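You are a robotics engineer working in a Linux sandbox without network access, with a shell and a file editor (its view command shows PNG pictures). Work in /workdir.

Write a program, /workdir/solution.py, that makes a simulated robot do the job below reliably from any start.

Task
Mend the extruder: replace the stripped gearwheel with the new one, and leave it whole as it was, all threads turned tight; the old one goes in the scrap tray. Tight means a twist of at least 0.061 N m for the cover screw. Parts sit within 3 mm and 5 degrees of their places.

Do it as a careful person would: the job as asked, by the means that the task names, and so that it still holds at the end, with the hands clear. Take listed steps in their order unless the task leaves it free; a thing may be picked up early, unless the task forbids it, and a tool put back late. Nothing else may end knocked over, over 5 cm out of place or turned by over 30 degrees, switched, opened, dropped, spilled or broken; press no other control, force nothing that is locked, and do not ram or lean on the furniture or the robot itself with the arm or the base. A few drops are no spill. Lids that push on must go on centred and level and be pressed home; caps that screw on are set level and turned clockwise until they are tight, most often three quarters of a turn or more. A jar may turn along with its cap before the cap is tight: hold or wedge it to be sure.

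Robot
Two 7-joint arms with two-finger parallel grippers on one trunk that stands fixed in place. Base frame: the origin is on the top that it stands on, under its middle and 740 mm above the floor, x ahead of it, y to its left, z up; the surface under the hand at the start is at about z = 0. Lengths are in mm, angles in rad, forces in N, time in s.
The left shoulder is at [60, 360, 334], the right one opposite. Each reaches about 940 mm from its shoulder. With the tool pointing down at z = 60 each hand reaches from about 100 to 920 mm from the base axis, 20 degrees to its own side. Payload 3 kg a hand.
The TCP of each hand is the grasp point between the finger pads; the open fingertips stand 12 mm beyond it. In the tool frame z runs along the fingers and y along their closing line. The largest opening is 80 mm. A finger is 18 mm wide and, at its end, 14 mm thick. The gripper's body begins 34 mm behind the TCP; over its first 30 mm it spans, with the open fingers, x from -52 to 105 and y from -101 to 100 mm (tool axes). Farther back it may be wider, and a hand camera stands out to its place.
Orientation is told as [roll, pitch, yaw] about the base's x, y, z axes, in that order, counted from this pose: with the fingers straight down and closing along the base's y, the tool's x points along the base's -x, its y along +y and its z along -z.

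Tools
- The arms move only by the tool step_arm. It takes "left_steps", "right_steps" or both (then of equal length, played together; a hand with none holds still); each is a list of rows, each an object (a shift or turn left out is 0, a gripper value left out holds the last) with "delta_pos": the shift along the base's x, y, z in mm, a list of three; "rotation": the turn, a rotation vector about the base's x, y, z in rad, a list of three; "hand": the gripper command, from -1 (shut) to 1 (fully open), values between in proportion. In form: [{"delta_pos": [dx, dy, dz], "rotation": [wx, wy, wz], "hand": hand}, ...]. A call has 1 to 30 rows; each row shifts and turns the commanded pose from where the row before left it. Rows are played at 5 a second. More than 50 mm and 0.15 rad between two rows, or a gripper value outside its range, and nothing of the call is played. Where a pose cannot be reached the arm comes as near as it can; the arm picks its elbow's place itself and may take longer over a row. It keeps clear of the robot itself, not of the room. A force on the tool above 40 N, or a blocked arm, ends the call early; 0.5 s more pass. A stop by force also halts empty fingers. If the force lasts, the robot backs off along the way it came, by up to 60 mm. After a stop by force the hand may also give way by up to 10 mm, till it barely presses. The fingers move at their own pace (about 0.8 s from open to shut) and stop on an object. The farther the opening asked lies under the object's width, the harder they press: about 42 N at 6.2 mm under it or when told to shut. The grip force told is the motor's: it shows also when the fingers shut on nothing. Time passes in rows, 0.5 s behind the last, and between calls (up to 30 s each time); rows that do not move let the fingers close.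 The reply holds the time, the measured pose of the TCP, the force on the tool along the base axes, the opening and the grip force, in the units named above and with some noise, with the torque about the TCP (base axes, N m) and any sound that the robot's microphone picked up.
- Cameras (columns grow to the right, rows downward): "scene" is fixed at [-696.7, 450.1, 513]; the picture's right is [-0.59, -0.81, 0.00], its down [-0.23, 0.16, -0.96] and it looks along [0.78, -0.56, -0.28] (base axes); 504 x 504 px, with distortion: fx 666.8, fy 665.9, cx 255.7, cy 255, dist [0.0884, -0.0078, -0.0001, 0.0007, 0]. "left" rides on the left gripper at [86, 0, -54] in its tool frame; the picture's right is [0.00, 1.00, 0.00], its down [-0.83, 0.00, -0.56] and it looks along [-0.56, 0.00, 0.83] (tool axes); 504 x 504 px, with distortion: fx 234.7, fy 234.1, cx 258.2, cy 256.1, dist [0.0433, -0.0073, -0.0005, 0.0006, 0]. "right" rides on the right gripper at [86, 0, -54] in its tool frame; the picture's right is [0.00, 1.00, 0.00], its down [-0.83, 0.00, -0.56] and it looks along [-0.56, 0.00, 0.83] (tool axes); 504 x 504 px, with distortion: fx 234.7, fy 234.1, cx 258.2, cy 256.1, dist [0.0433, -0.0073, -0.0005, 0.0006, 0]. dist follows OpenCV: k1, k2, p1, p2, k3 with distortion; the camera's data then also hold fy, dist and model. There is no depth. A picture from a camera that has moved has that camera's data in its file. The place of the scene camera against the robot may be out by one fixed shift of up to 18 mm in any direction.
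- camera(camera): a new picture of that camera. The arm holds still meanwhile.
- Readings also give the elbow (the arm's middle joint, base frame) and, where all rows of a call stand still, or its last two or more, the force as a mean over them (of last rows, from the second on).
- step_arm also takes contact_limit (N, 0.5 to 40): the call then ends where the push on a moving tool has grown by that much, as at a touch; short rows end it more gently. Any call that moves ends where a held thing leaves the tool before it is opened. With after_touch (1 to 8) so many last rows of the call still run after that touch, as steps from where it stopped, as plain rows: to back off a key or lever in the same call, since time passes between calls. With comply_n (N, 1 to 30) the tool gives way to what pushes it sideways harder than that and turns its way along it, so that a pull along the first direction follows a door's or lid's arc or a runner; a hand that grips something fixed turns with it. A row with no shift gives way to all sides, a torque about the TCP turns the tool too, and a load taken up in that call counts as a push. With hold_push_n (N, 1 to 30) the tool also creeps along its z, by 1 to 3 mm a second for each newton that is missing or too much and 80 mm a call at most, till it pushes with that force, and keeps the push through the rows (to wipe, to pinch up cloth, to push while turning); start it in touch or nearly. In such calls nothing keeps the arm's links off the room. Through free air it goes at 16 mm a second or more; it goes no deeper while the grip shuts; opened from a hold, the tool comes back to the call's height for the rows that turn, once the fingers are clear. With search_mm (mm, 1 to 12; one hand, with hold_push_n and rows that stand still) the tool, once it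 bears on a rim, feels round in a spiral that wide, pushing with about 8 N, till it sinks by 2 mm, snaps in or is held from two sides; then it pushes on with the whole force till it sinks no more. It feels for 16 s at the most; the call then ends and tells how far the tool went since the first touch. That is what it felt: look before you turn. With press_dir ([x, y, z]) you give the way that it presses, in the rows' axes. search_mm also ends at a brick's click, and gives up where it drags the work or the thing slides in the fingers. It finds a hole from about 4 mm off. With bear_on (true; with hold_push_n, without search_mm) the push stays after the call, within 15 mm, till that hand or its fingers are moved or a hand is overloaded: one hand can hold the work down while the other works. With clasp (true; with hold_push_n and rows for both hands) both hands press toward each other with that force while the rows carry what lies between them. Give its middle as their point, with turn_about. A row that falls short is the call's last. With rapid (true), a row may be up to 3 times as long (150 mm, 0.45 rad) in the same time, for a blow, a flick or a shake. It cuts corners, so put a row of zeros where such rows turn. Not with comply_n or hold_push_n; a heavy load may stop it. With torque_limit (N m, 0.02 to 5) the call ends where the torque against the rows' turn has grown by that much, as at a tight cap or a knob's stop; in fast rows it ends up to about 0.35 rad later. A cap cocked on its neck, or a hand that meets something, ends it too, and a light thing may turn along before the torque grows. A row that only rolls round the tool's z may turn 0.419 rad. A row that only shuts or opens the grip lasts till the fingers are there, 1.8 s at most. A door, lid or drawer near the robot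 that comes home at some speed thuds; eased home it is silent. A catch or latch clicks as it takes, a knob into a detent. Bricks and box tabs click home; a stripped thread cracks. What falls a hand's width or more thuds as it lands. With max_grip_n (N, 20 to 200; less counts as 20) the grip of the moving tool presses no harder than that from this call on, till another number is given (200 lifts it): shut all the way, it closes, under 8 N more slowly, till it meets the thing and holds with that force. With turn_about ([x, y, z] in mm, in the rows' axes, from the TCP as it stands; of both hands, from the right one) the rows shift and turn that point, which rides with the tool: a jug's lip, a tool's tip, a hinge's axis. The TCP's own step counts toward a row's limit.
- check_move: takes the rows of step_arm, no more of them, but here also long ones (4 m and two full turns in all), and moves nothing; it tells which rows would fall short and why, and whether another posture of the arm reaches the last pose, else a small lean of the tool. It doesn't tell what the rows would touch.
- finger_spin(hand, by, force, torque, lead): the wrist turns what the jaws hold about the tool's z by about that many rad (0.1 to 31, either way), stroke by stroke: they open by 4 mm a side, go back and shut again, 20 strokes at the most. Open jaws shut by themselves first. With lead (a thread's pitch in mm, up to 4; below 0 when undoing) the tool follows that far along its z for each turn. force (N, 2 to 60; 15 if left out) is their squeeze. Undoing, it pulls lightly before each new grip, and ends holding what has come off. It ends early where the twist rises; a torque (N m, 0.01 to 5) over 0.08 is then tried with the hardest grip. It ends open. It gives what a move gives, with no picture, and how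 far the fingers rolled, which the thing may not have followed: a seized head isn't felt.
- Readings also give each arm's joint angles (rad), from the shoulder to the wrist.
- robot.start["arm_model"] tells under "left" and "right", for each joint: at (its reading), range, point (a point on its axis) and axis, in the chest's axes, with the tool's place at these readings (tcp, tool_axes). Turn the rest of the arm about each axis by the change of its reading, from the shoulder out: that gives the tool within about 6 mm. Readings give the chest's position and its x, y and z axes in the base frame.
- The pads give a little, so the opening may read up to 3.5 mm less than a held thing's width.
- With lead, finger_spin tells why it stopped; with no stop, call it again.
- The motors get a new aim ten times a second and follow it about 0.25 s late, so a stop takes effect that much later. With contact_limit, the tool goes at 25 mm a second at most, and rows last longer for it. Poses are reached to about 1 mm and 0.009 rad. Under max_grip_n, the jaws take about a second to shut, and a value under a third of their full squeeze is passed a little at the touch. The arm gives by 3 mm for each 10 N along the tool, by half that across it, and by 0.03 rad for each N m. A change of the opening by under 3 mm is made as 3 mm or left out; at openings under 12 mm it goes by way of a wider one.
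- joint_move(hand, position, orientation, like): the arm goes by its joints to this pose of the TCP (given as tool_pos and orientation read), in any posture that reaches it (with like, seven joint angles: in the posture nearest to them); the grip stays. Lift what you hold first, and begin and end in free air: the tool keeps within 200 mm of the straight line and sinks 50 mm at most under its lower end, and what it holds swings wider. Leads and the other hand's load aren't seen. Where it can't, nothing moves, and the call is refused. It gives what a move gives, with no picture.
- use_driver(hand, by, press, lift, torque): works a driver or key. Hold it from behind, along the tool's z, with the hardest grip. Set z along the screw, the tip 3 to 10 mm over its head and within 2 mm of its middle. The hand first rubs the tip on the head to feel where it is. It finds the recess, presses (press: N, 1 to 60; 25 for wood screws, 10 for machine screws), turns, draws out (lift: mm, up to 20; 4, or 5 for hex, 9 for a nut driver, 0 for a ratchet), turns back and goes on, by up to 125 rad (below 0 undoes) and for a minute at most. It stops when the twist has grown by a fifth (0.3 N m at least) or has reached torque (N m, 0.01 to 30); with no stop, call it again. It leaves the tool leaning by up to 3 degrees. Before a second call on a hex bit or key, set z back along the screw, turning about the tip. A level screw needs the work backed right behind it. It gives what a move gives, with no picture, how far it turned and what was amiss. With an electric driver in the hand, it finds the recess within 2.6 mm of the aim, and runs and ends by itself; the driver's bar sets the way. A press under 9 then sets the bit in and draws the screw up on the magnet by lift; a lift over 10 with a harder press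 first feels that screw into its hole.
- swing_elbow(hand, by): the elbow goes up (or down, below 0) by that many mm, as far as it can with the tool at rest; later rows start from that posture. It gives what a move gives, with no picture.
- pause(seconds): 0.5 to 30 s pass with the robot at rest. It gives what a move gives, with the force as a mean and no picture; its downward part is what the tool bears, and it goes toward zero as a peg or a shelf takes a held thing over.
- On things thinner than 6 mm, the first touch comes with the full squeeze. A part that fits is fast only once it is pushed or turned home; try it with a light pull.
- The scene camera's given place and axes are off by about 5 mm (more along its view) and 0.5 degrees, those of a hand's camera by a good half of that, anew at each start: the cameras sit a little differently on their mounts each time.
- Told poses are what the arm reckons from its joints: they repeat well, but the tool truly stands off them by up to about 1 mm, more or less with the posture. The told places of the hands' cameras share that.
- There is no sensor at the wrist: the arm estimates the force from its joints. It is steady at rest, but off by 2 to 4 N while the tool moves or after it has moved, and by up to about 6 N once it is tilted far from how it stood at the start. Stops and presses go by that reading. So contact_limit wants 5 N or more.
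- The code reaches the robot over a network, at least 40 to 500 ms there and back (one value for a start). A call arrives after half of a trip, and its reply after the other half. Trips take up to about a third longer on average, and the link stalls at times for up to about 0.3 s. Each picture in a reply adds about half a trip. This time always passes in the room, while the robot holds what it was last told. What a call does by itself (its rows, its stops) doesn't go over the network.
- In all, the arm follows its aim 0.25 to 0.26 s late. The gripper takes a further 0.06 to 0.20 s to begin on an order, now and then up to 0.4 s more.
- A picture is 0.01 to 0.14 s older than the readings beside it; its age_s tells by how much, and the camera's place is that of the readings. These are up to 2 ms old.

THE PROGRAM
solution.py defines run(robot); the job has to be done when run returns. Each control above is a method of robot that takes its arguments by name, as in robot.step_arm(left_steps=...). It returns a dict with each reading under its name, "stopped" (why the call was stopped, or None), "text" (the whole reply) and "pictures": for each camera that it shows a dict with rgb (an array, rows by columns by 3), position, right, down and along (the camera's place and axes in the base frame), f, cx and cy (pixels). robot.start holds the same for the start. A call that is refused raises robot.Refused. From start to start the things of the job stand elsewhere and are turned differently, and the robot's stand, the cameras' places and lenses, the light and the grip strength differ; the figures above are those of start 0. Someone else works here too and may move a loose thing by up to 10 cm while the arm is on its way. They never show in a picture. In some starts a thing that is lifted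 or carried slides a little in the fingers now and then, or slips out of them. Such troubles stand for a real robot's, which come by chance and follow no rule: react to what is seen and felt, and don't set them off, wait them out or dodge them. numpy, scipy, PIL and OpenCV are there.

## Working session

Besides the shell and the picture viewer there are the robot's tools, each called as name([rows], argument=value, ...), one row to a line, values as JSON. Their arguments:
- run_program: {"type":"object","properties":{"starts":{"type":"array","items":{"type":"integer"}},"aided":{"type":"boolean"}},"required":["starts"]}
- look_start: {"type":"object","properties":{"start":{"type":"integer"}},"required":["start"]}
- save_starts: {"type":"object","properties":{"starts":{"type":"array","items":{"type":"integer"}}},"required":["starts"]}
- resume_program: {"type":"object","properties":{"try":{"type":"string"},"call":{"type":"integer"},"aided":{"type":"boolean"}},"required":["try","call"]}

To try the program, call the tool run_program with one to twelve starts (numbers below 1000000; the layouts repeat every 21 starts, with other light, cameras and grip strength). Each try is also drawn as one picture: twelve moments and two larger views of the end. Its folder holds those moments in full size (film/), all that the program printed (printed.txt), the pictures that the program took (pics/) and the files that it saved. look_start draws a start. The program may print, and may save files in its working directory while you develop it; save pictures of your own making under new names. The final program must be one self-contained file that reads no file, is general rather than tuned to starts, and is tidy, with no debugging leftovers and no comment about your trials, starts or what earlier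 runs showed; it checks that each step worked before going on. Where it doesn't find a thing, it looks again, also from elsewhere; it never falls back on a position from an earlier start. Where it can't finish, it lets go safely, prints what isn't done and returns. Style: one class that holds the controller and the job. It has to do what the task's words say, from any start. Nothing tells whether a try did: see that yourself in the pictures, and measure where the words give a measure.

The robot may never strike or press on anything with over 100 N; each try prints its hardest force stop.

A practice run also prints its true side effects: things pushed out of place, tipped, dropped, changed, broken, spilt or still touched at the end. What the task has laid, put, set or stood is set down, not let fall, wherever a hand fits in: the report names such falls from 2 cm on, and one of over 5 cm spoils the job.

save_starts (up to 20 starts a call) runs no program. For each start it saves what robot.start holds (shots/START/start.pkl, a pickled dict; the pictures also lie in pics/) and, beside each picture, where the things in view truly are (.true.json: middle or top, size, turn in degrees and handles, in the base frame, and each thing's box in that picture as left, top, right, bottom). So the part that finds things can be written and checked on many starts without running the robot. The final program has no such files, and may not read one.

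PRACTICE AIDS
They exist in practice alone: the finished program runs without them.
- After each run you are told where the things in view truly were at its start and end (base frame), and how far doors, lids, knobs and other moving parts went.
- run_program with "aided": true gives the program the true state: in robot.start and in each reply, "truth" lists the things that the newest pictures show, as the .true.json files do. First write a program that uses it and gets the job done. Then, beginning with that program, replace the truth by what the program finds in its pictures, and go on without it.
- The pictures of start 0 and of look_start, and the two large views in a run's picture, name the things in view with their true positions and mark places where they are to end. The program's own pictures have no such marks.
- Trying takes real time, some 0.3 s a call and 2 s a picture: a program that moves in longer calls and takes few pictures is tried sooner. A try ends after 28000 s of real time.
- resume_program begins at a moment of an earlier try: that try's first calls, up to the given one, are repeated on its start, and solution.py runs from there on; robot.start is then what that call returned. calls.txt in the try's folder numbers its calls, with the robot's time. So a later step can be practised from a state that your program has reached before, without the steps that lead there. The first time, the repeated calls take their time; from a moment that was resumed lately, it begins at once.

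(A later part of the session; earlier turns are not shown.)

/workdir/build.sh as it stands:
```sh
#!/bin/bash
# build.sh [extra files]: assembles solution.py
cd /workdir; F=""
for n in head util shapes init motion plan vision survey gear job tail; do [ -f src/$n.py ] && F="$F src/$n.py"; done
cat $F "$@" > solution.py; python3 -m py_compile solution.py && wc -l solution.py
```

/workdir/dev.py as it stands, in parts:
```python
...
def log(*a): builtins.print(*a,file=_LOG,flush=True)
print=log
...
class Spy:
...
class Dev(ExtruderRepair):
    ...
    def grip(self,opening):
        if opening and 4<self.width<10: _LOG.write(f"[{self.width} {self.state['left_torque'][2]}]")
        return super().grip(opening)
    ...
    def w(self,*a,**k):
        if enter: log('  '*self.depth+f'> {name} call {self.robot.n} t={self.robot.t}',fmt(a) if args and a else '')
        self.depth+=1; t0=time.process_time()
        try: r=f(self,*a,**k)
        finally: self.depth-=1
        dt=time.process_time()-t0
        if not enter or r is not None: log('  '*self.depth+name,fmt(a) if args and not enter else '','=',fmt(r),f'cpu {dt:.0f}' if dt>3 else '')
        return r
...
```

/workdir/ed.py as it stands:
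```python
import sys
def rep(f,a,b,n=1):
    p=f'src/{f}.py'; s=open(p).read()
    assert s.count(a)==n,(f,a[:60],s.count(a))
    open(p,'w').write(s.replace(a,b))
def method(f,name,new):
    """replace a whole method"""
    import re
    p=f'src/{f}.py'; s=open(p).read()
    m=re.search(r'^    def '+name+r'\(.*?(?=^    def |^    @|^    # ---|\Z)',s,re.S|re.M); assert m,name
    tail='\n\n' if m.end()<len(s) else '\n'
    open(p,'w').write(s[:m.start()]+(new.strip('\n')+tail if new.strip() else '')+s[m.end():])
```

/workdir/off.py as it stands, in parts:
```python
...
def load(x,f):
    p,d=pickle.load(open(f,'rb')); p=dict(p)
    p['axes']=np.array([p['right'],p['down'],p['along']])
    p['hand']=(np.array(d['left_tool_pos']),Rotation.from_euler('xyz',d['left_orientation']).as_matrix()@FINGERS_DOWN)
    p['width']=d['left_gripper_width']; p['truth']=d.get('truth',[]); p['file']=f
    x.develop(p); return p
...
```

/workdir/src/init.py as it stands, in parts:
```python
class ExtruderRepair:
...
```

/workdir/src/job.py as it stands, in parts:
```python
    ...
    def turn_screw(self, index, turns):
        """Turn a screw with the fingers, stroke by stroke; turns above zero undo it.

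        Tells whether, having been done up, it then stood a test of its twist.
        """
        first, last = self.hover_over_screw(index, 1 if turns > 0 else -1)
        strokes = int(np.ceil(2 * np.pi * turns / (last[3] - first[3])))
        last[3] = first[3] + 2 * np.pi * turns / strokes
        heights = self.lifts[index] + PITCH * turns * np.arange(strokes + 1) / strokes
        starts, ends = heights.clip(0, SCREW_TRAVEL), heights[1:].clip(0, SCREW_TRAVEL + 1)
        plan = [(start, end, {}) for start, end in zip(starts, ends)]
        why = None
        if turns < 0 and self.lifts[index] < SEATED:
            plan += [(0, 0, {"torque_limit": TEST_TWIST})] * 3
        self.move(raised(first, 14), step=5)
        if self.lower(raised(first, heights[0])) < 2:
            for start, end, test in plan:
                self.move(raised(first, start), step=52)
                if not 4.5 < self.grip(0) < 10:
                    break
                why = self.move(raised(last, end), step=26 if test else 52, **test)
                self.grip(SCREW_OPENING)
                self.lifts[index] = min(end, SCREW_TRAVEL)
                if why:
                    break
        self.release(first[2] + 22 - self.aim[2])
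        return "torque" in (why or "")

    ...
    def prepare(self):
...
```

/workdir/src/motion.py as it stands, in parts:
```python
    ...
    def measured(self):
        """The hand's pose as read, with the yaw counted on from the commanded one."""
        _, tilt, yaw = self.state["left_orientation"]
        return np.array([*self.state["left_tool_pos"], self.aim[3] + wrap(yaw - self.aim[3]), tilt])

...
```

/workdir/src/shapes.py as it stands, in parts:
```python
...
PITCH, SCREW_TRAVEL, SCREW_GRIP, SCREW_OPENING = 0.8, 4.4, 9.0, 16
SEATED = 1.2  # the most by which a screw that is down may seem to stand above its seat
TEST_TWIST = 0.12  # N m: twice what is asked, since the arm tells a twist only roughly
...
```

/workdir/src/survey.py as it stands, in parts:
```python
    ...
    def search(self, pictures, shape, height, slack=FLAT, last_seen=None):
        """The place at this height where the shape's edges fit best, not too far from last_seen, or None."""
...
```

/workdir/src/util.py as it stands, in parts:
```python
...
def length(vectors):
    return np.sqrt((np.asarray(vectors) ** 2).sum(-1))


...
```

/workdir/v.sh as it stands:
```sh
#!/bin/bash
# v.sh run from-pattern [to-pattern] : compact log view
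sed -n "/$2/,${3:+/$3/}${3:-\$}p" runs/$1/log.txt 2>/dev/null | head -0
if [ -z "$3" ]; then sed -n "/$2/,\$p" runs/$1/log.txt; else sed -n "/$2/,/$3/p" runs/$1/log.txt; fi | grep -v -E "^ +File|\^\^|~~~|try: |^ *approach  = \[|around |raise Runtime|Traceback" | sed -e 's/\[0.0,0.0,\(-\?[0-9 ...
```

```bash
cd /workdir; W=230 ./v.sh 043_start93 '> take_off_cover' '> set_aside' | grep -v "^fit\|approach\|survey\|gear_spots\|w=1[56].[0-9]$\|^search\|^hold\|^grip_cover" | sed -n '1,12p;30,80p'
```

```text
> take_off_cover t=40.1 
DROP short undo
> turn_screw t=40.1 (0 4.60)
lower ([202.46,-127.99,92.3,-4.8,0]) = 0.20 
[6.9 0.18][6.3 0.04][6.9 -0.02][6.3 -0.06][6.3 0.24][6.6 0.26] turn_screw = False 
pic10 t=111.7 [201.4,-154.9,137.6,0,-0.2] w=15.6 cov[203,-154,70]y-90t0 scr[203,-127,79]y130t0 scr[203,-181,75]y-90t0 old[203,-159,62]y-90t0 bod[203,-154,37]y-90t0
screw_lifts = [3.6,0.4] 
> turn_screw t=111.7 (1 7.40)
lower ([202.73,-180.83,92.7,-4.85,0]) = 0.10 
[6.3 0.19][6.3 -0.02][6.3 0.13][6.3 0.05][6.3 0][6.3 0.04][6.3 0.18][6.3 0.01][6.3 -0.04] turn_screw = False 
pic12 t=205.6 [201.0,-154.0,136.7,0,-0.2] w=16.2 scr[203,-127,79]y131t0 scr[203,-181,80]y107t0 old[203,-159,62]y-89t0
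screw_lifts = [4.0,4.5] 
> grip_cover t=333.0 
pic24 t=340.2 [201.3,-151.1,103.7,-1.54,0] w=56.1
lower ([201.29,-151.41,75.8,-1.55,0]) = -0.30 
! t=353.4 step_arm {'stopped': "stopped in row 13 (left hand): touch"} [202.0, -156.6, 91.2] [0.4, -0.3, -6.8]
lift_off_cover = False 
> turn_screw t=356.1 (0 2.40)
pic25 t=363.5 [200.7,-129.2,113.5,-4.79,-0.01] w=16.2 cov[202,-167,70]y-88t0 scr[201,-141,80]y-69t0 scr[203,-194,80]y102t0 old[202,-172,62]y-86t0 bod[202,-167,37]y-88t0
lower ([200.34,-122.84,96.7,-4.8,0]) = -0.70 
turn_screw = False 
screw_lifts = [4.5,4.6] 
> turn_screw t=403.7 (1 2.40)
lower ([202.65,-194.06,96.7,-4.85,0]) = -0.40 
[6.3 0.1][6.3 0.02][6.3 0.24] turn_screw = False 
pic35 t=440.8 [199.9,-167.0,137.1,0.01,-0.21] w=16.2 cov[201,-166,70]y-85t0 scr[198,-139,80]y-65t0 scr[203,-192,80]y103t0 old[201,-170,62]y-82t0 bod[200,-166,37]y-85t0
screw_lifts = [4.3,4.5] 
> lift_off_cover t=453.4 
> grip_cover t=453.4 
pic39 t=461.1 [199.6,-166.1,104.0,-1.47,-0.01] w=56.1
lower ([200.27,-166.28,75.8,-1.48,0]) = 0.40 
lift_off_cover = False 
> turn_screw t=478.9 (0 2.40)
pic40 t=487.1 [196.8,-139.4,114.0,-4.84,-0.02] w=16.2 cov[200,-167,70]y-85t0 scr[197,-140,80]y-65t0 scr[203,-194,80]y102t0 old[201,-172,62]y-82t0 bod[200,-167,37]y-84t0
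lower ([197.06,-140.41,96.7,-4.85,0]) = 0.10 
[6.3 0.19][6.3 0.06][6.3 0.02] turn_screw = False 
pic41 t=518.0 [197.6,-166.8,137.7,0.01,-0.22] w=16.2 scr[197,-140,80]y101t0 scr[203,-194,80]y103t0 old[200,-172,62]y-81t0
screw_lifts = [4.3,4.6] 
> turn_screw t=518.0 (1 2.40)
lower ([201.62,-193.62,96.7,-4.85,0]) = -0.00 
[6.3 0.16][6.3 -0.02][6.9 0.21] turn_screw = False 
pic43 t=559.6 [198.2,-166.4,136.8,0.01,-0.22] w=15.9 cov[199,-167,70]y-85t0 scr[202,-194,80]y-93t0 old[200,-172,62]y-82t0 bod[199,-167,37]y-85t0
screw_lifts = [4.5,4.6] 
> lift_off_cover t=572.2 
> grip_cover t=572.2 
pic47 t=580.3 [199.4,-167.6,103.9,-1.47,-0.01] w=56.1
lower ([199.12,-168.2,75.8,-1.48,0]) = 0.40 
pic48 t=590.6 [198.9,-168.0,104.1,-1.48,-0.01] w=39.3 cov[199,-167,98]y-85t0 scr[197,-140,103]y101t0 scr[202,-194,103]y-93t0
see_held_cover () = -0.09 
lift_off_cover = True 
> set_aside t=590.6 
```

```bash
cd /workdir; cat > t16.py <<'E'
import re,glob,pickle,numpy as np,sys
for run in sorted(glob.glob('runs/03[6-9]*_start*')+glob.glob('runs/04*_start*')):
    L=open(run+'/log.txt').read().split('\n'); ev=[]; n=0; pend=None; out=[]
    def scr(n):
        f=glob.glob(f'{run}/p{n:03d}_*'); d=pickle.load(open(f[0],'rb'))[1]
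        S=sorted([t for t in d['truth'] if t['name']=='cover screw'],key=lambda t:-t['centre'][1]); return S if len(S)==2 else None
    last=None; tq=''
    for l in L:
        if '> set_aside' in l: break
        if m:=re.search(r'> turn_screw call \d+ t=\S+ \((\d) ([-\d.]+)\)',l): pend=(int(m[1]),float(m[2]),last)
        if 'turn_screw' in l and '=' in l and '[' in l: tq=re.findall(r'\[(\d\.\d) (-?\d\.\d+)\]',l)
        if 'lift_off_cover' in l and 'False' in l: out.append('STUCK')
        if m:=re.search(r'pic(\d+) call',l):
            S=scr(int(m[1]))
            if S: last=S
        if 'screw_lifts' in l and pend and pend[2]:
            i,t,S0=pend; a,b=S0[i]['yaw'],last[i]['yaw']
            lost=(t*360-(b-a))%360
            out.append(f"s{i} {t:.1f} y{b:.0f} z{last[i]['centre'][2]:.0f} lost{lost:.0f} w{''.join(w[2] for w,_ in tq)}"); pend=None
    print(run[5:],' | '.join(out))
E
python3 t16.py
```

```text
036_start50 s0 7.1 y39 z80 lost267 w244444444 | s1 6.7 y178 z80 lost351 w22444444
036_start54 s0 7.1 y43 z80 lost263 w033333333 | s1 6.7 y178 z80 lost351 w93333333
036_start56 s0 7.1 y-106 z80 lost52 w044444440 | s1 7.1 y-21 z80 lost327 w044443034
036_start60 s0 7.1 y-51 z80 lost357 w022200200 | s1 6.3 y103 z80 lost293 w82222223
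037_start44 s0 7.1 y-143 z80 lost89 w22709993722222222232 | s1 7.1 y-19 z80 lost325 w992230003
037_start51 s0 7.1 y5 z80 lost301 w720020077 | s1 7.1 y33 z80 lost273 w770000000
037_start58 
037_start61 s0 7.1 y-17 z80 lost323 w960333693 | s1 6.6 y152 z80 lost334 w330030000030300003360
037_start63 s0 7.1 y3 z80 lost303 w992232390 | s1 6.0 y31 z80 lost232 w2222222222222222232
037_start68 s0 7.1 y-15 z80 lost321 w702277020 | s1 6.7 y175 z80 lost354 w77200002
037_start73 
037_start87 s0 7.1 y-1 z80 lost307 w682222208 | s1 7.0 y-49 z80 lost312 w828622866
038_start44 s0 7.1 y-88 z80 lost34 w222222222222222222222 | s1 7.1 y-21 z80 lost327 w972324992
038_start58 s0 7.1 y37 z80 lost269 w702000000 | s1 6.5 y40 z80 lost43 w0000000000000000022
038_start63 s0 7.1 y3 z80 lost303 w932322399 | s1 5.5 y156 z80 lost287 w22222222222222222
038_start73 s0 7.1 y44 z80 lost262 w022224224 | s1 6.6 y111 z80 lost15 w80082224
039_start64 s0 7.1 y131 z80 lost175 w822222228 | s1 6.2 y124 z80 lost231 w82222228
039_start65 s0 7.1 y-89 z80 lost35 w444444444444444444949 | s1 7.1 y-129 z80 lost75 w2924402233
039_start67 s0 7.1 y5 z80 lost301 w822222218 | s1 6.2 y73 z80 lost280 w22882228
039_start70 s0 7.1 y41 z80 lost265 w022222272 | s1 6.2 y36 z80 lost317 w82272222
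040_start71 s0 7.1 y44 z80 lost262 w055555555 | s1 6.8 y-176 z80 lost32 w05555555
040_start72 s0 7.1 y38 z80 lost268 w022242402 | s1 6.6 y108 z80 lost18 w00000022
040_start74 s0 7.1 y40 z80 lost266 w033333333 | s1 6.7 y179 z80 lost350 w77333333
040_start75 s0 7.1 y7 z80 lost299 w922222299 | s1 7.0 y-106 z80 lost9 w926227229
040_start76 s0 7.1 y-34 z80 lost340 w023012331 | s1 6.5 y106 z80 lost337 w09222222
040_start77 s0 7.1 y39 z80 lost267 w022220222 | s1 6.6 y111 z80 lost15 w00072222
040_start78 s0 7.1 y9 z80 lost297 w255555522 | s1 6.2 y95 z80 lost258 w25555555
040_start86 s0 7.1 y-90 z80 lost36 w222222242222242222242 | s1 6.8 y-179 z80 lost35 w929292020
041_start107 s0 7.1 y152 z80 lost154 w22222222222222222222 | s1 7.1 y34 z80 lost272 w822222222
041_start108 s0 7.1 y161 z80 lost145 w811111155 | s1 6.6 y171 z80 lost315 w81111111
041_start79 s0 7.1 y37 z80 lost269 w722222222 | s1 5.7 y163 z80 lost10 w22222222222222222
041_start80 s0 7.1 y42 z80 lost264 w333333333 | s1 6.8 y-176 z80 lost32 w93333333
041_start81 s0 7.1 y128 z80 lost178 w | s1 6.6 y133 z80 lost355 w
041_start82 s0 7.1 y-72 z80 lost18 w007700700 | s1 6.5 y169 z80 lost274 w407001114741111740000
041_start84 s0 7.1 y41 z80 lost265 w822222222 | s1 6.1 y149 z80 lost157 w22222222222222222222
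041_start85 s0 7.1 y45 z80 lost261 w013311153 | s1 6.3 y106 z80 lost290 w01311113
041_start88 s0 7.1 y43 z80 lost263 w055222522 | s1 7.0 y-108 z80 lost11 w022028250
041_start89 s0 7.1 y55 z80 lost251 w700020029 | s1 6.5 y104 z80 lost339 w78000002
041_start90 s0 7.1 y26 z80 lost280 w033333330 | s1 6.6 y112 z80 lost14 w80883333
041_start91 s0 7.1 y-36 z80 lost342 w333363363 | s1 6.8 y-175 z80 lost31 w333333333
042_start107 s0 5.6 y147 z80 lost339 w22222222222222222 | s1 7.9 y-121 z80 lost355 w9202929292920202920
042_start108 s0 5.6 y162 z80 lost324 w8111111 | s1 7.3 y-15 z80 lost26 w111111155
042_start85 s0 5.6 y166 z80 lost320 w1111111 | s1 7.3 y47 z80 lost324 w001111111
042_start92 s0 5.6 y165 z80 lost321 w8211111 | s1 7.7 y119 z80 lost25 w811111122
043_start128 s0 4.6 y31 z79 lost95 w2002200000002 | s1 7.9 y-84 z80 lost318 w7700220020 | STUCK | s0 2.4 y32 z79 lost143 w7700220020 | s0 4.0 y31 z80 lost12 w227220202220 | s1 2.4 y145 z80 lost278 w757070
043_start93 s0 4.6 y130 z79 lost356 w939336 | s1 7.4 y107 z80 lost307 w333333333 | STUCK | s0 2.4 y-78 z80 lost353 w333 | s1 2.4 y102 z80 lost149 w333 | STUCK | s0 2.4 y-69 z80 lost136 w333 | s1 2.4 y103 z80 lost143 w333 | STUCK | s0 2.4 y101 z80 lost338 w333 | s1 2.4 y-93 z80 lost340 w339
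```

```bash
cd /workdir; cat > x4.py <<'E'

# harness: truth of the screw after each stroke
def grip2(self,opening):
    w=self.width; tq=self.state['left_torque'][2]; F=self.state['left_contact_force']; z=self.measured()[2]; yaw=self.measured()[3]
    r=ExtruderRepair.grip(self,opening)
    if opening==SCREW_OPENING and 4<w<10:
        T=self.robot.camera(camera='left')['truth']
        S=[t for t in T if t['name']=='cover screw']; S.sort(key=lambda t:length(np.array(t['centre'][:2])-self.measured()[:2]))
        B=[t for t in T if t['name']=='extruder cover']
        log('STROKE w',w,'tq',tq,'F',F,'z %.1f aim %.1f yaw %.0f'%(z,self.aim[2],np.degrees(yaw)),[(s['centre'],s['yaw'],s['foot_top_z']) for s in S[:1]],[b['yaw'] for b in B])
    elif not opening: log('  grip z %.1f aim %.1f yaw %.0f w %.1f'%(self.measured()[2],self.aim[2],np.degrees(self.measured()[3]),r))
    return r
Dev.grip=grip2
def run(robot):
    x=Dev(Spy(robot))
    try:
        x.prepare()
        for i in (0,1):
            x.turn_screw(i,7.9)
        x.lifts[:]=SCREW_TRAVEL
        for i in (0,1):
            x.turn_screw(i,2.4)
    except Exception: log(traceback.format_exc())
E
./build.sh dev.py x4.py
```

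```text
1792 solution.py
```

run_program(starts=[108,93], aided=true)

```text
start 108: the program ran to its end; ended at 339 s after 193 calls; force stops 0; side effects: none; picture: runs/044_start108/film.png
truly, at the start (base frame, mm): gearwheel middle [39.0, -180.0, 16.0], turned 84.0 degrees; extruder cover middle [203.0, -155.0, 70.0], turned -90.0 degrees; cover screw middle [203.0, -128.0, 75.0], turned -90.0 degrees; cover screw middle [203.0, -182.0, 75.0], turned -90.0 degrees; stripped gearwheel middle [203.0, -160.0, 62.0], turned -90.0 degrees; scrap top [198.0, -5.0, 4.0], turned -90.0 degrees; mailer leaflet middle [504.0, -710.0, 133.0], turned -90.0 degrees; red hex driver middle [265.0, -379.0, 78.0], turned -85.0 degrees; extruder leaflet middle [450.0, -171.0, 133.0], turned -87.0 degrees; light switch rocker middle [684.0, -700.0, 453.0], turned to 7.0 degrees (shut -7.0, open 7.0); brown mailer left lid wing middle [226.0, -602.0, 2.0], turned to 0.0 degrees (shut 90.0, open 0.0); brown mailer tuck flap middle [310.0, -710.0, 2.0], turned to -0.0 degrees (shut 90.0, open 0.0); brown mailer lid middle [225.0, -710.0, 2.0], turned to -0.0 degrees (shut 90.0, open 0.0); tool stand middle [227.0, -336.0, 23.0], turned -85.0 degrees; brown mailer back wall middle [136.0, -710.0, 2.0], turned to -0.0 degrees (shut 90.0, open 0.0); brown mailer right lid wing middle [226.0, -818.0, 2.0], turned to 0.0 degrees (shut 90.0, open 0.0)
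truly, at the end (base frame, mm): gearwheel middle [39.0, -180.0, 16.0], turned 84.0 degrees; extruder cover middle [202.0, -152.0, 70.0], turned -90.0 degrees; cover screw middle [202.0, -126.0, 80.0], turned -78.0 degrees; cover screw middle [202.0, -179.0, 80.0], turned -142.0 degrees; stripped gearwheel middle [202.0, -158.0, 62.0], turned -90.0 degrees; scrap top [198.0, -5.0, 4.0], turned -90.0 degrees; extruder body middle [202.0, -153.0, 37.0], turned -90.0 degrees; tool stand middle [227.0, -336.0, 23.0], turned -85.0 degrees; scrap tray middle [198.0, -5.0, 13.0], turned -90.0 degrees; red hex driver middle [265.0, -379.0, 78.0], turned -85.0 degrees; extruder leaflet middle [450.0, -171.0, 133.0], turned -87.0 degrees; fan grille middle [208.0, 155.0, 16.0], turned -90.0 degrees; brown mailer left inner wall middle [45.0, -518.0, 2.0], turned to 0.0 degrees (shut 90.0, open 0.0); brown mailer left wall top middle [45.0, -550.0, 2.0], turned to 0.0 degrees (shut 90.0, open 0.0); brown mailer left lid wing middle [226.0, -602.0, 2.0], turned to 0.0 degrees (shut 90.0, open 0.0); brown mailer left outer wall middle [45.0, -582.0, 2.0], turned to 0.0 degrees (shut 90.0, open 0.0)
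truly, parts that move: light switch rocker turns from -7 (shut) to 7 (open) degrees: 7 at the start, 7 to 7 on the way, 7 at the end; brown mailer left lid wing turns from 90 (shut) to 0 (open) degrees: 0 at the start, 0 to 0 on the way, 0 at the end; brown mailer tuck flap turns from 90 (shut) to 0 (open) degrees: -0 at the start, -0 to -0 on the way, -0 at the end; brown mailer lid turns from 90 (shut) to 0 (open) degrees: -0 at the start, -0 to -0 on the way, -0 at the end; brown mailer back wall turns from 90 (shut) to 0 (open) degrees: -0 at the start, -0 to -0 on the way, -0 at the end; brown mailer right lid wing turns from 90 (shut) to 0 (open) degrees: 0 at the start, 0 to 0 on the way, 0 at the end; brown mailer left inner wall turns from 90 (shut) to 0 (open) degrees: 0 at the start, 0 to 0 on the way, 0 at the end; brown mailer left wall top turns from 90 (shut) to 0 (open) degrees: 0 at the start, 0 to 0 on the way, 0 at the end

start 93: the program ran to its end; ended at 335 s after 198 calls; force stops 0; side effects: none; picture: runs/044_start93/film.png
truly, at the start (base frame, mm): gearwheel middle [282.0, -164.0, 16.0], turned -180.0 degrees; extruder cover middle [203.0, -155.0, 70.0], turned -90.0 degrees; cover screw middle [203.0, -128.0, 75.0], turned -90.0 degrees; cover screw middle [203.0, -182.0, 75.0], turned -90.0 degrees; stripped gearwheel middle [203.0, -160.0, 62.0], turned -90.0 degrees; scrap top [198.0, -5.0, 4.0], turned -90.0 degrees; red hex driver middle [229.0, -364.0, 78.0], turned -85.0 degrees; extruder leaflet middle [421.0, -198.0, 133.0], turned -90.0 degrees; mailer leaflet middle [504.0, -710.0, 133.0], turned -90.0 degrees; blue hex driver middle [313.0, 140.0, 83.0], turned -90.0 degrees; brown mailer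 left lid wing middle [226.0, -602.0, 2.0], turned to 0.0 degrees (shut 90.0, open 0.0); purple knob middle [175.0, -501.0, 10.0], turned -75.0 degrees; brown mailer tuck flap middle [310.0, -710.0, 2.0], turned to -0.0 degrees (shut 90.0, open 0.0); brown mailer left back ear middle [134.0, -588.0, 2.0], turned to 0.0 degrees (shut 90.0, open 0.0); brown mailer lid middle [225.0, -710.0, 2.0], turned to -0.0 degrees (shut 90.0, open 0.0); tool stand middle [192.0, -321.0, 23.0], turned -85.0 degrees
truly, at the end (base frame, mm): gearwheel middle [282.0, -164.0, 16.0], turned -180.0 degrees; extruder cover middle [202.0, -154.0, 70.0], turned -90.0 degrees; cover screw middle [202.0, -127.0, 80.0], turned 102.0 degrees; cover screw middle [202.0, -181.0, 80.0], turned 138.0 degrees; stripped gearwheel middle [202.0, -159.0, 62.0], turned -90.0 degrees; scrap top [198.0, -5.0, 4.0], turned -90.0 degrees; extruder body middle [203.0, -155.0, 37.0], turned -90.0 degrees; tool stand middle [192.0, -321.0, 23.0], turned -85.0 degrees; red hex driver middle [229.0, -364.0, 78.0], turned -85.0 degrees; scrap tray middle [198.0, -5.0, 13.0], turned -90.0 degrees; extruder leaflet middle [421.0, -198.0, 133.0], turned -90.0 degrees; blue hex driver middle [313.0, 140.0, 83.0], turned -90.0 degrees; fan grille middle [208.0, 155.0, 16.0], turned -90.0 degrees; brown mailer left inner wall middle [45.0, -518.0, 2.0], turned to 0.0 degrees (shut 90.0, open 0.0); brown mailer left wall top middle [45.0, -550.0, 2.0], turned to 0.0 degrees (shut 90.0, open 0.0); cowl screw middle [203.0, 229.0, 17.0], turned -90.0 degrees
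truly, parts that move: brown mailer left lid wing turns from 90 (shut) to 0 (open) degrees: 0 at the start, 0 to 0 on the way, 0 at the end; brown mailer tuck flap turns from 90 (shut) to 0 (open) degrees: -0 at the start, -0 to -0 on the way, -0 at the end; brown mailer left back ear turns from 90 (shut) to 0 (open) degrees: 0 at the start, 0 to 0 on the way, 0 at the end; brown mailer lid turns from 90 (shut) to 0 (open) degrees: -0 at the start, -0 to -0 on the way, -0 at the end; light switch rocker turns from -7 (shut) to 7 (open) degrees: 7 at the start, 7 to 7 on the way, 7 at the end; brown mailer left inner wall turns from 90 (shut) to 0 (open) degrees: 0 at the start, 0 to 0 on the way, 0 at the end; brown mailer left wall top turns from 90 (shut) to 0 (open) degrees: 0 at the start, 0 to 0 on the way, 0 at the end
```

```bash
cd /workdir; for s in 108 93; do echo == $s; sed -n '/> turn_screw/,$p' runs/044_start$s/log.txt | grep -E "STROKE|turn_screw c|grip z" | sed -E 's/^ +//; s/\.0\b//g; s/, /,/g; s/ call [0-9]+//' | awk '/^grip/{g=$3" "$7" w"$9; next} {print g" -> "$0; g=""}' | sed 's/STROKE //' | cut -c1-150; done
```

```text
== 108
 -> > turn_screw t=40.7 (0 7.90)
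92.3 -275 w6.8 -> w 6.8 tq 0.02 F [2.2,0.6,-0.4] z 92.7 aim 92.9 yaw 10 [([203,-128,76],-164,[69,84])] [-90]
93 -275 w6.8 -> w 6.1 tq 0.04 F [-0.9,1.1,0.9] z 93.5 aim 93.5 yaw 10 [([203,-128,77],100,[69,84])] [-90]
93.6 -275 w6.5 -> w 6.1 tq 0.05 F [-1.6,0.4,-0.2] z 94.2 aim 94.1 yaw 10 [([203,-128,77],38,[70,85])] [-90]
94.4 -275 w6.8 -> w 6.1 tq 0.09 F [-1.3,1.3,1.1] z 94.9 aim 94.8 yaw 10 [([203,-128,78],-21,[71,86])] [-90]
95.3 -275 w6.5 -> w 6.1 tq 0.09 F [-2.4,1.4,1.4] z 95.7 aim 95.4 yaw 10 [([203,-128,79],-81,[71,86])] [-90]
95.7 -275 w6.8 -> w 6.1 tq 0.05 F [-0.7,0.1,0.9] z 96.3 aim 96 yaw 10 [([203,-127,79],-141,[72,87])] [-90]
95.9 -275 w6.5 -> w 6.1 tq 0.04 F [0.3,2.6,0.5] z 96.5 aim 96.7 yaw 10 [([203,-128,80],159,[72,87])] [-90]
97.1 -275 w6.5 -> w 6.5 tq 0.16 F [-0.2,4.2,1.2] z 97.1 aim 97.3 yaw 10 [([203,-127,80],163,[72,87])] [-90]
97.1 -275 w6.5 -> w 6.5 tq 0.01 F [2.1,4.2,0] z 97.3 aim 97.7 yaw 10 [([201,-127,80],162,[72,87])] [-89]
96.4 -275 w6.5 -> w 6.5 tq 0.04 F [-2,4.9,0.5] z 98.1 aim 97.7 yaw 10 [([203,-127,80],101,[72,87])] [-90]
 -> > turn_screw t=149.5 (1 7.90)
92 -278 w6.8 -> w 6.5 tq 0.12 F [3,-2.9,-1] z 92.9 aim 93 yaw 7 [([204,-180,76],-145,[69,84])] [-89]
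93.8 -278 w6.1 -> w 6.1 tq 0.14 F [-0.1,-2.5,1.8] z 94.2 aim 93.6 yaw 7 [([203,-181,77],157,[69,84])] [-89]
93.8 -278 w6.5 -> w 6.1 tq 0.12 F [1.8,-1.3,-0.7] z 94.7 aim 94.2 yaw 7 [([203,-180,77],96,[70,85])] [-89]
94.1 -278 w6.5 -> w 6.1 tq 0.13 F [-0.3,0.2,-1.2] z 94.7 aim 94.9 yaw 7 [([203,-180,78],35,[71,86])] [-89]
95.5 -278 w6.8 -> w 6.1 tq 0 F [-0.3,0.8,0.9] z 95.9 aim 95.5 yaw 7 [([203,-180,79],-25,[71,86])] [-89]
95.4 -278 w6.8 -> w 6.1 tq 0.01 F [0.4,1.1,-0.4] z 96 aim 96.1 yaw 7 [([203,-180,79],-85,[72,87])] [-89]
96.6 -278 w6.8 -> w 6.5 tq 0.01 F [-0.2,-0.1,-0.1] z 97.4 aim 96.8 yaw 7 [([203,-180,80],-145,[72,87])] [-89]
96.9 -278 w6.5 -> w 6.5 tq 0.08 F [-0.1,-0.3,-0.4] z 97.6 aim 97.4 yaw 7 [([203,-180,80],159,[72,87])] [-89]
96.5 -278 w6.5 -> w 6.5 tq 0.05 F [2,-0.9,-0.1] z 97.9 aim 97.7 yaw 7 [([203,-180,80],99,[72,87])] [-89]
96.8 -278 w6.5 -> w 6.5 tq 0.09 F [0.9,0.8,0.7] z 97.5 aim 97.7 yaw 7 [([203,-180,80],39,[72,87])] [-89]
 -> > turn_screw t=256.9 (0 2.40)
97.1 -275 w6.5 -> w 6.5 tq -0.02 F [3.3,-0.3,-1.1] z 97.7 aim 97.3 yaw 14 [([202,-126,80],41,[72,87])] [-89]
96.9 -275 w6.1 -> w 6.1 tq 0.05 F [-0.3,0.8,0.4] z 97.4 aim 97.7 yaw 13 [([203,-126,80],-18,[72,87])] [-89]
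97 -275 w6.1 -> w 6.1 tq 0.08 F [0.9,2,0.2] z 98.1 aim 97.7 yaw 14 [([202,-126,80],-78,[72,87])] [-90]
 -> > turn_screw t=297.6 (1 2.40)
96.7 -278 w6.5 -> w 6.1 tq 0.12 F [2.4,1,0.4] z 98 aim 97.3 yaw 11 [([202,-180,80],-21,[72,87])] [-90]
97.2 -278 w6.1 -> w 6.1 tq 0.11 F [-0.6,0.4,-0.8] z 98.1 aim 97.7 yaw 10 [([202,-179,80],-80,[72,87])] [-90]
96.8 -278 w6.5 -> w 6.5 tq -0.02 F [1.6,-0.9,0.1] z 98.1 aim 97.7 yaw 10 [([202,-179,80],-142,[72,87])] [-90]
== 93
 -> > turn_screw t=39.2 (0 7.90)
92.4 -275 w6.9 -> w 6.9 tq 0.16 F [-0.9,-1.3,-0.5] z 93.2 aim 92.9 yaw 10 [([203,-128,76],-165,[69,84])] [-90]
93 -275 w6.9 -> w 6.3 tq 0.09 F [-0.4,0.5,-0.5] z 93.7 aim 93.5 yaw 10 [([203,-128,77],100,[69,84])] [-90]
93.8 -275 w6.3 -> w 6.3 tq 0.06 F [0.5,-0.2,-0.4] z 94.4 aim 94.2 yaw 10 [([203,-128,77],38,[70,85])] [-90]
93.9 -275 w6.9 -> w 6.3 tq 0.21 F [2.4,2.9,1.4] z 94.8 aim 94.8 yaw 10 [([203,-127,78],-23,[71,86])] [-90]
95.2 -275 w6.3 -> w 6.3 tq -0.01 F [-1.7,2,0.7] z 95.7 aim 95.4 yaw 10 [([203,-127,79],-79,[71,86])] [-90]
95.7 -275 w6.3 -> w 6.3 tq -0.09 F [-2,1.7,1.1] z 96.5 aim 96.1 yaw 10 [([203,-127,79],-140,[72,87])] [-90]
96.2 -275 w6.3 -> w 6.3 tq 0.13 F [-2.5,2.1,0.2] z 97 aim 96.7 yaw 10 [([203,-127,80],159,[72,87])] [-90]
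96.6 -275 w6.9 -> w 6.9 tq 0.02 F [-2.2,2.9,-0.2] z 97.3 aim 97.3 yaw 10 [([203,-127,80],85,[72,87])] [-90]
96.7 -275 w6.9 -> w 6.9 tq 0.24 F [-2.1,1.7,0.5] z 97.3 aim 97.7 yaw 10 [([203,-127,80],10,[72,87])] [-90]
97.1 -275 w6.3 -> w 6.3 tq 0.2 F [-1.7,2.3,-0.7] z 97.6 aim 97.7 yaw 10 [([203,-127,80],-78,[72,87])] [-90]
 -> > turn_screw t=144.7 (1 7.90)
92.9 -278 w6.9 -> w 6.6 tq 0.13 F [0.4,0.4,-0.7] z 93.3 aim 92.9 yaw 7 [([203,-181,76],-164,[69,84])] [-90]
93.2 -278 w6.9 -> w 6.3 tq 0.08 F [-0.2,-1.1,0] z 93.8 aim 93.5 yaw 7 [([203,-181,77],98,[69,84])] [-90]
93.9 -277 w6.3 -> w 6.3 tq 0.08 F [0.6,-1.3,0] z 94.5 aim 94.2 yaw 7 [([203,-181,77],36,[70,85])] [-90]
94.7 -278 w6.3 -> w 6.3 tq 0.04 F [3.6,-1.6,-0.7] z 95.1 aim 94.8 yaw 7 [([203,-181,78],-23,[71,86])] [-90]
95.2 -278 w6.3 -> w 6.3 tq 0.21 F [1.9,-3.6,-0.8] z 95.8 aim 95.4 yaw 7 [([203,-181,79],-83,[71,86])] [-90]
95.9 -278 w6.3 -> w 6.3 tq 0.14 F [1.9,-3.4,-1] z 96.6 aim 96.1 yaw 7 [([203,-181,79],-143,[72,87])] [-90]
96.1 -278 w6.9 -> w 6.3 tq 0.11 F [1.1,-0.5,0.8] z 97 aim 96.7 yaw 7 [([203,-181,80],156,[72,87])] [-90]
97.1 -278 w6.3 -> w 6.3 tq 0.09 F [1.8,-0.4,-0.4] z 97.3 aim 97.3 yaw 7 [([203,-181,80],96,[72,87])] [-90]
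97.1 -278 w6.3 -> w 6.3 tq 0.05 F [-0.2,-0.9,-0.2] z 97.5 aim 97.7 yaw 7 [([203,-181,80],35,[72,87])] [-90]
96.6 -278 w7.2 -> w 6.3 tq 0.14 F [2,-2.4,0.4] z 97.5 aim 97.7 yaw 7 [([203,-181,80],-26,[72,87])] [-90]
 -> > turn_screw t=253.3 (0 2.40)
96.9 -275 w6.3 -> w 6.3 tq 0.01 F [1.8,-1.2,1.6] z 96.8 aim 97.3 yaw 13 [([202,-127,80],-139,[72,87])] [-90]
96.9 -275 w6.3 -> w 6.3 tq 0.12 F [3.2,0.2,-0.5] z 97 aim 97.7 yaw 13 [([202,-128,80],162,[72,87])] [-90]
97.1 -275 w6.3 -> w 6.3 tq 0.12 F [1.6,-0.7,-0.3] z 98 aim 97.7 yaw 13 [([202,-127,80],102,[72,87])] [-90]
 -> > turn_screw t=293.4 (1 2.40)
96.3 -278 w6.9 -> w 6.9 tq 0.22 F [0.6,-0.8,0.1] z 97.4 aim 97.4 yaw 10 [([203,-181,80],-96,[72,87])] [-90]
96.4 -278 w6.9 -> w 6.9 tq 0.07 F [1.5,-2.2,0.1] z 97.2 aim 97.7 yaw 10 [([202,-181,80],-154,[72,87])] [-90]
96.5 -278 w7.2 -> w 7.2 tq 0.02 F [3.3,-4.2,0.1] z 98 aim 97.7 yaw 11 [([202,-181,80],138,[72,87])] [-90]
```

```bash
cd /workdir; cat > e26.py <<'E'
from ed import *
rep('job','''        starts, ends = heights.clip(0, SCREW_TRAVEL), heights[1:].clip(0, SCREW_TRAVEL + 1)
''','''        starts = heights.clip(0, SCREW_TRAVEL)
        ends = starts[1:] + PULL * (heights[1:] > SCREW_TRAVEL)
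''')
rep('shapes','''SEATED = 1.2''','''PULL = 2.0  # how far past the end of its thread a screw is drawn, so that it comes free
SEATED = 1.2''')
E
python3 e26.py; python3 - <<'E'
s=open('/workdir/x4.py').read()
s=s[:s.index('def run(robot)')]+'''def run(robot):
    global PULL
    x=Dev(Spy(robot))
    try:
        x.prepare()
        for i in (0,1):
            PULL=-0.5 if i==0 else 2.0
            x.turn_screw(i,7.9)
        x.lifts[:]=SCREW_TRAVEL
        x.turn_screw(0,2.4)
    except Exception: log(traceback.format_exc())
'''
open('/workdir/x4.py','w').write(s)
E
./build.sh dev.py x4.py
```

```text
1795 solution.py
```

run_program(starts=[108,93], aided=true)

```text
start 108: the program ran to its end; ended at 300 s after 169 calls; force stops 0; side effects: none; picture: runs/045_start108/film.png
truly, at the start (base frame, mm): gearwheel middle [39.0, -180.0, 16.0], turned 84.0 degrees; extruder cover middle [203.0, -155.0, 70.0], turned -90.0 degrees; cover screw middle [203.0, -128.0, 75.0], turned -90.0 degrees; cover screw middle [203.0, -182.0, 75.0], turned -90.0 degrees; stripped gearwheel middle [203.0, -160.0, 62.0], turned -90.0 degrees; scrap top [198.0, -5.0, 4.0], turned -90.0 degrees; mailer leaflet middle [504.0, -710.0, 133.0], turned -90.0 degrees; red hex driver middle [265.0, -379.0, 78.0], turned -85.0 degrees; extruder leaflet middle [450.0, -171.0, 133.0], turned -87.0 degrees; light switch rocker middle [684.0, -700.0, 453.0], turned to 7.0 degrees (shut -7.0, open 7.0); brown mailer left lid wing middle [226.0, -602.0, 2.0], turned to 0.0 degrees (shut 90.0, open 0.0); brown mailer tuck flap middle [310.0, -710.0, 2.0], turned to -0.0 degrees (shut 90.0, open 0.0); brown mailer lid middle [225.0, -710.0, 2.0], turned to -0.0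 degrees (shut 90.0, open 0.0); tool stand middle [227.0, -336.0, 23.0], turned -85.0 degrees; brown mailer back wall middle [136.0, -710.0, 2.0], turned to -0.0 degrees (shut 90.0, open 0.0); brown mailer right lid wing middle [226.0, -818.0, 2.0], turned to 0.0 degrees (shut 90.0, open 0.0)
truly, at the end (base frame, mm): gearwheel middle [39.0, -180.0, 16.0], turned 84.0 degrees; extruder cover middle [202.0, -153.0, 70.0], turned -89.0 degrees; cover screw middle [201.0, -125.0, 80.0], turned -166.0 degrees; cover screw middle [202.0, -180.0, 80.0], turned -24.0 degrees; stripped gearwheel middle [202.0, -158.0, 62.0], turned -89.0 degrees; scrap top [198.0, -5.0, 4.0], turned -90.0 degrees; extruder body middle [201.0, -153.0, 37.0], turned -89.0 degrees; scrap tray middle [198.0, -5.0, 13.0], turned -90.0 degrees; tool stand middle [227.0, -336.0, 23.0], turned -85.0 degrees; extruder leaflet middle [450.0, -171.0, 133.0], turned -87.0 degrees; blue hex driver middle [313.0, 140.0, 83.0], turned -90.0 degrees; brown mailer left inner wall middle [45.0, -518.0, 2.0], turned to 0.0 degrees (shut 90.0, open 0.0)
truly, parts that move: light switch rocker turns from -7 (shut) to 7 (open) degrees: 7 at the start, 7 to 7 on the way, 7 at the end; brown mailer left lid wing turns from 90 (shut) to 0 (open) degrees: 0 at the start, 0 to 0 on the way, 0 at the end; brown mailer tuck flap turns from 90 (shut) to 0 (open) degrees: -0 at the start, -0 to -0 on the way, -0 at the end; brown mailer lid turns from 90 (shut) to 0 (open) degrees: -0 at the start, -0 to -0 on the way, -0 at the end; brown mailer back wall turns from 90 (shut) to 0 (open) degrees: -0 at the start, -0 to -0 on the way, -0 at the end; brown mailer right lid wing turns from 90 (shut) to 0 (open) degrees: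 0 at the start, 0 to 0 on the way, 0 at the end; brown mailer left inner wall turns from 90 (shut) to 0 (open) degrees: 0 at the start, 0 to 0 on the way, 0 at the end; brown mailer left wall top turns from 90 (shut) to 0 (open) degrees: 0 at the start, 0 to 0 on the way, 0 at the end

start 93: the program ran to its end; ended at 290 s after 169 calls; force stops 0; side effects: none; picture: runs/045_start93/film.png
truly, at the start (base frame, mm): gearwheel middle [282.0, -164.0, 16.0], turned -180.0 degrees; extruder cover middle [203.0, -155.0, 70.0], turned -90.0 degrees; cover screw middle [203.0, -128.0, 75.0], turned -90.0 degrees; cover screw middle [203.0, -182.0, 75.0], turned -90.0 degrees; stripped gearwheel middle [203.0, -160.0, 62.0], turned -90.0 degrees; scrap top [198.0, -5.0, 4.0], turned -90.0 degrees; red hex driver middle [229.0, -364.0, 78.0], turned -85.0 degrees; extruder leaflet middle [421.0, -198.0, 133.0], turned -90.0 degrees; mailer leaflet middle [504.0, -710.0, 133.0], turned -90.0 degrees; blue hex driver middle [313.0, 140.0, 83.0], turned -90.0 degrees; brown mailer left lid wing middle [226.0, -602.0, 2.0], turned to 0.0 degrees (shut 90.0, open 0.0); purple knob middle [175.0, -501.0, 10.0], turned -75.0 degrees; brown mailer tuck flap middle [310.0, -710.0, 2.0], turned to -0.0 degrees (shut 90.0, open 0.0); brown mailer left back ear middle [134.0, -588.0, 2.0], turned to 0.0 degrees (shut 90.0, open 0.0); brown mailer lid middle [225.0, -710.0, 2.0], turned to -0.0 degrees (shut 90.0, open 0.0); tool stand middle [192.0, -321.0, 23.0], turned -85.0 degrees
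truly, at the end (base frame, mm): gearwheel middle [282.0, -164.0, 16.0], turned -180.0 degrees; extruder cover middle [203.0, -153.0, 70.0], turned -89.0 degrees; cover screw middle [202.0, -126.0, 80.0], turned 163.0 degrees; cover screw middle [203.0, -180.0, 80.0], turned 36.0 degrees; stripped gearwheel middle [203.0, -158.0, 62.0], turned -89.0 degrees; scrap top [198.0, -5.0, 4.0], turned -90.0 degrees; extruder body middle [203.0, -153.0, 37.0], turned -89.0 degrees; scrap tray middle [198.0, -5.0, 13.0], turned -90.0 degrees; extruder leaflet middle [421.0, -198.0, 133.0], turned -90.0 degrees; tool stand middle [192.0, -321.0, 23.0], turned -85.0 degrees; red hex driver middle [229.0, -364.0, 78.0], turned -85.0 degrees; blue hex driver middle [313.0, 140.0, 83.0], turned -90.0 degrees; fan grille middle [208.0, 155.0, 16.0], turned -90.0 degrees; cowl screw middle [203.0, 229.0, 17.0], turned -90.0 degrees; front cowl middle [295.0, 255.0, 15.0], turned -90.0 degrees; brown mailer left inner wall middle [45.0, -518.0, 2.0], turned to 0.0 degrees (shut 90.0, open 0.0)
truly, parts that move: brown mailer left lid wing turns from 90 (shut) to 0 (open) degrees: 0 at the start, 0 to 0 on the way, 0 at the end; brown mailer tuck flap turns from 90 (shut) to 0 (open) degrees: -0 at the start, -0 to -0 on the way, -0 at the end; brown mailer left back ear turns from 90 (shut) to 0 (open) degrees: 0 at the start, 0 to 0 on the way, 0 at the end; brown mailer lid turns from 90 (shut) to 0 (open) degrees: -0 at the start, -0 to -0 on the way, -0 at the end; light switch rocker turns from -7 (shut) to 7 (open) degrees: 7 at the start, 7 to 7 on the way, 7 at the end; brown mailer left inner wall turns from 90 (shut) to 0 (open) degrees: 0 at the start, 0 to 0 on the way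, 0 at the end; brown mailer left wall top turns from 90 (shut) to 0 (open) degrees: 0 at the start, 0 to 0 on the way, 0 at the end
```

```bash
cd /workdir; for s in 108 93; do echo == $s; sed -n '/> turn_screw/,$p' runs/045_start$s/log.txt | grep -E "STROKE|turn_screw c|grip z" | sed -E 's/^ +//; s/\.0\b//g; s/, /,/g; s/ call [0-9]+//' | awk '/^grip/{g=$3; next} {print g" -> "$0; g=""}' | sed -E 's/STROKE w [0-9.]+ tq [-0-9.]+ //; s/ yaw -?[0-9]+//' | cut -c1-150 | awk '/turn_screw/{n=0; t=($0~/7.90/); print; next} {n++; if(!t||n>5) print}'; done
```

```text
== 108
 -> > turn_screw t=41 (0 7.90)
95.3 -> F [-1,5.4,1.4] z 96.1 aim 96 [([203,-127,79],-141,[72,87])] [-90]
96.3 -> F [0,1.4,2.1] z 97 aim 96.2 [([203,-127,80],159,[72,87])] [-90]
96.5 -> F [0.1,1.3,1] z 96.6 aim 96.2 [([203,-128,80],101,[72,87])] [-90]
96.8 -> F [-0.2,-0.2,1] z 96.5 aim 96.2 [([203,-128,80],41,[72,87])] [-90]
96.7 -> F [-3.2,3.5,1.5] z 96.5 aim 96.2 [([203,-127,80],-18,[72,87])] [-90]
 -> > turn_screw t=151 (1 7.90)
95.5 -> F [-0.4,-1.6,0.6] z 96.1 aim 96.1 [([203,-181,79],-144,[72,87])] [-89]
95.6 -> F [-0.5,1.1,-0.4] z 99.2 aim 98.7 [([202,-181,80],156,[72,87])] [-90]
96.2 -> F [-0.1,-0.3,-1.1] z 98.9 aim 98.7 [([202,-181,80],97,[72,87])] [-90]
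96.9 -> F [-0.8,1.9,0.2] z 98.9 aim 98.7 [([202,-181,80],39,[72,87])] [-90]
96.4 -> F [0.2,0,-0.4] z 98.6 aim 98.7 [([202,-181,80],-23,[72,87])] [-90]
 -> > turn_screw t=258.4 (0 2.40)
96.5 -> F [-0.9,3.2,-1.3] z 98.3 aim 98.7 [([200,-126,80],-15,[72,87])] [-89]
96.8 -> F [-0.1,1,-0.9] z 98.3 aim 98.7 [([201,-126,80],-79,[72,87])] [-89]
96.8 -> F [-1.4,0.5,-0.5] z 98.8 aim 98.7 [([201,-125,80],-166,[72,87])] [-89]
== 93
 -> > turn_screw t=39.5 (0 7.90)
95.8 -> F [0.8,-1.3,-0.3] z 96.5 aim 96.1 [([203,-128,79],-140,[72,87])] [-90]
95.9 -> F [1.6,0.7,2.4] z 96.8 aim 96.2 [([203,-128,80],161,[72,87])] [-90]
96.8 -> F [0,0.4,2.7] z 96.7 aim 96.2 [([203,-128,80],98,[72,87])] [-90]
96.8 -> F [0.4,-0.4,1.7] z 97 aim 96.2 [([203,-128,80],37,[72,87])] [-90]
96.6 -> F [0.2,-0.3,-1.1] z 96.6 aim 96.2 [([203,-128,80],-37,[72,87])] [-90]
 -> > turn_screw t=145.6 (1 7.90)
95.8 -> F [3.5,-2.3,-0.4] z 96.5 aim 96.1 [([203,-181,79],-84,[72,87])] [-89]
95.7 -> F [0.2,-1.1,-0.3] z 98.8 aim 98.7 [([204,-181,80],-154,[72,87])] [-89]
96.9 -> F [0.1,-1.1,-1.2] z 98.7 aim 98.7 [([203,-181,80],160,[72,87])] [-89]
97.1 -> F [0.4,-1.2,-0.9] z 98.7 aim 98.7 [([203,-181,80],95,[72,87])] [-89]
96.9 -> F [0,-1.7,-1.1] z 98.4 aim 98.7 [([203,-181,80],35,[72,87])] [-89]
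 -> > turn_screw t=249.3 (0 2.40)
96.7 -> F [1,-0.5,-0.3] z 98.7 aim 98.7 [([203,-127,80],-109,[72,87])] [-90]
97.1 -> F [0.5,1.6,-1.5] z 98 aim 98.7 [([202,-126,80],-134,[72,87])] [-89]
97.2 -> F [-2.4,2.9,-0.3] z 98.8 aim 98.7 [([202,-126,80],163,[72,87])] [-89]
```

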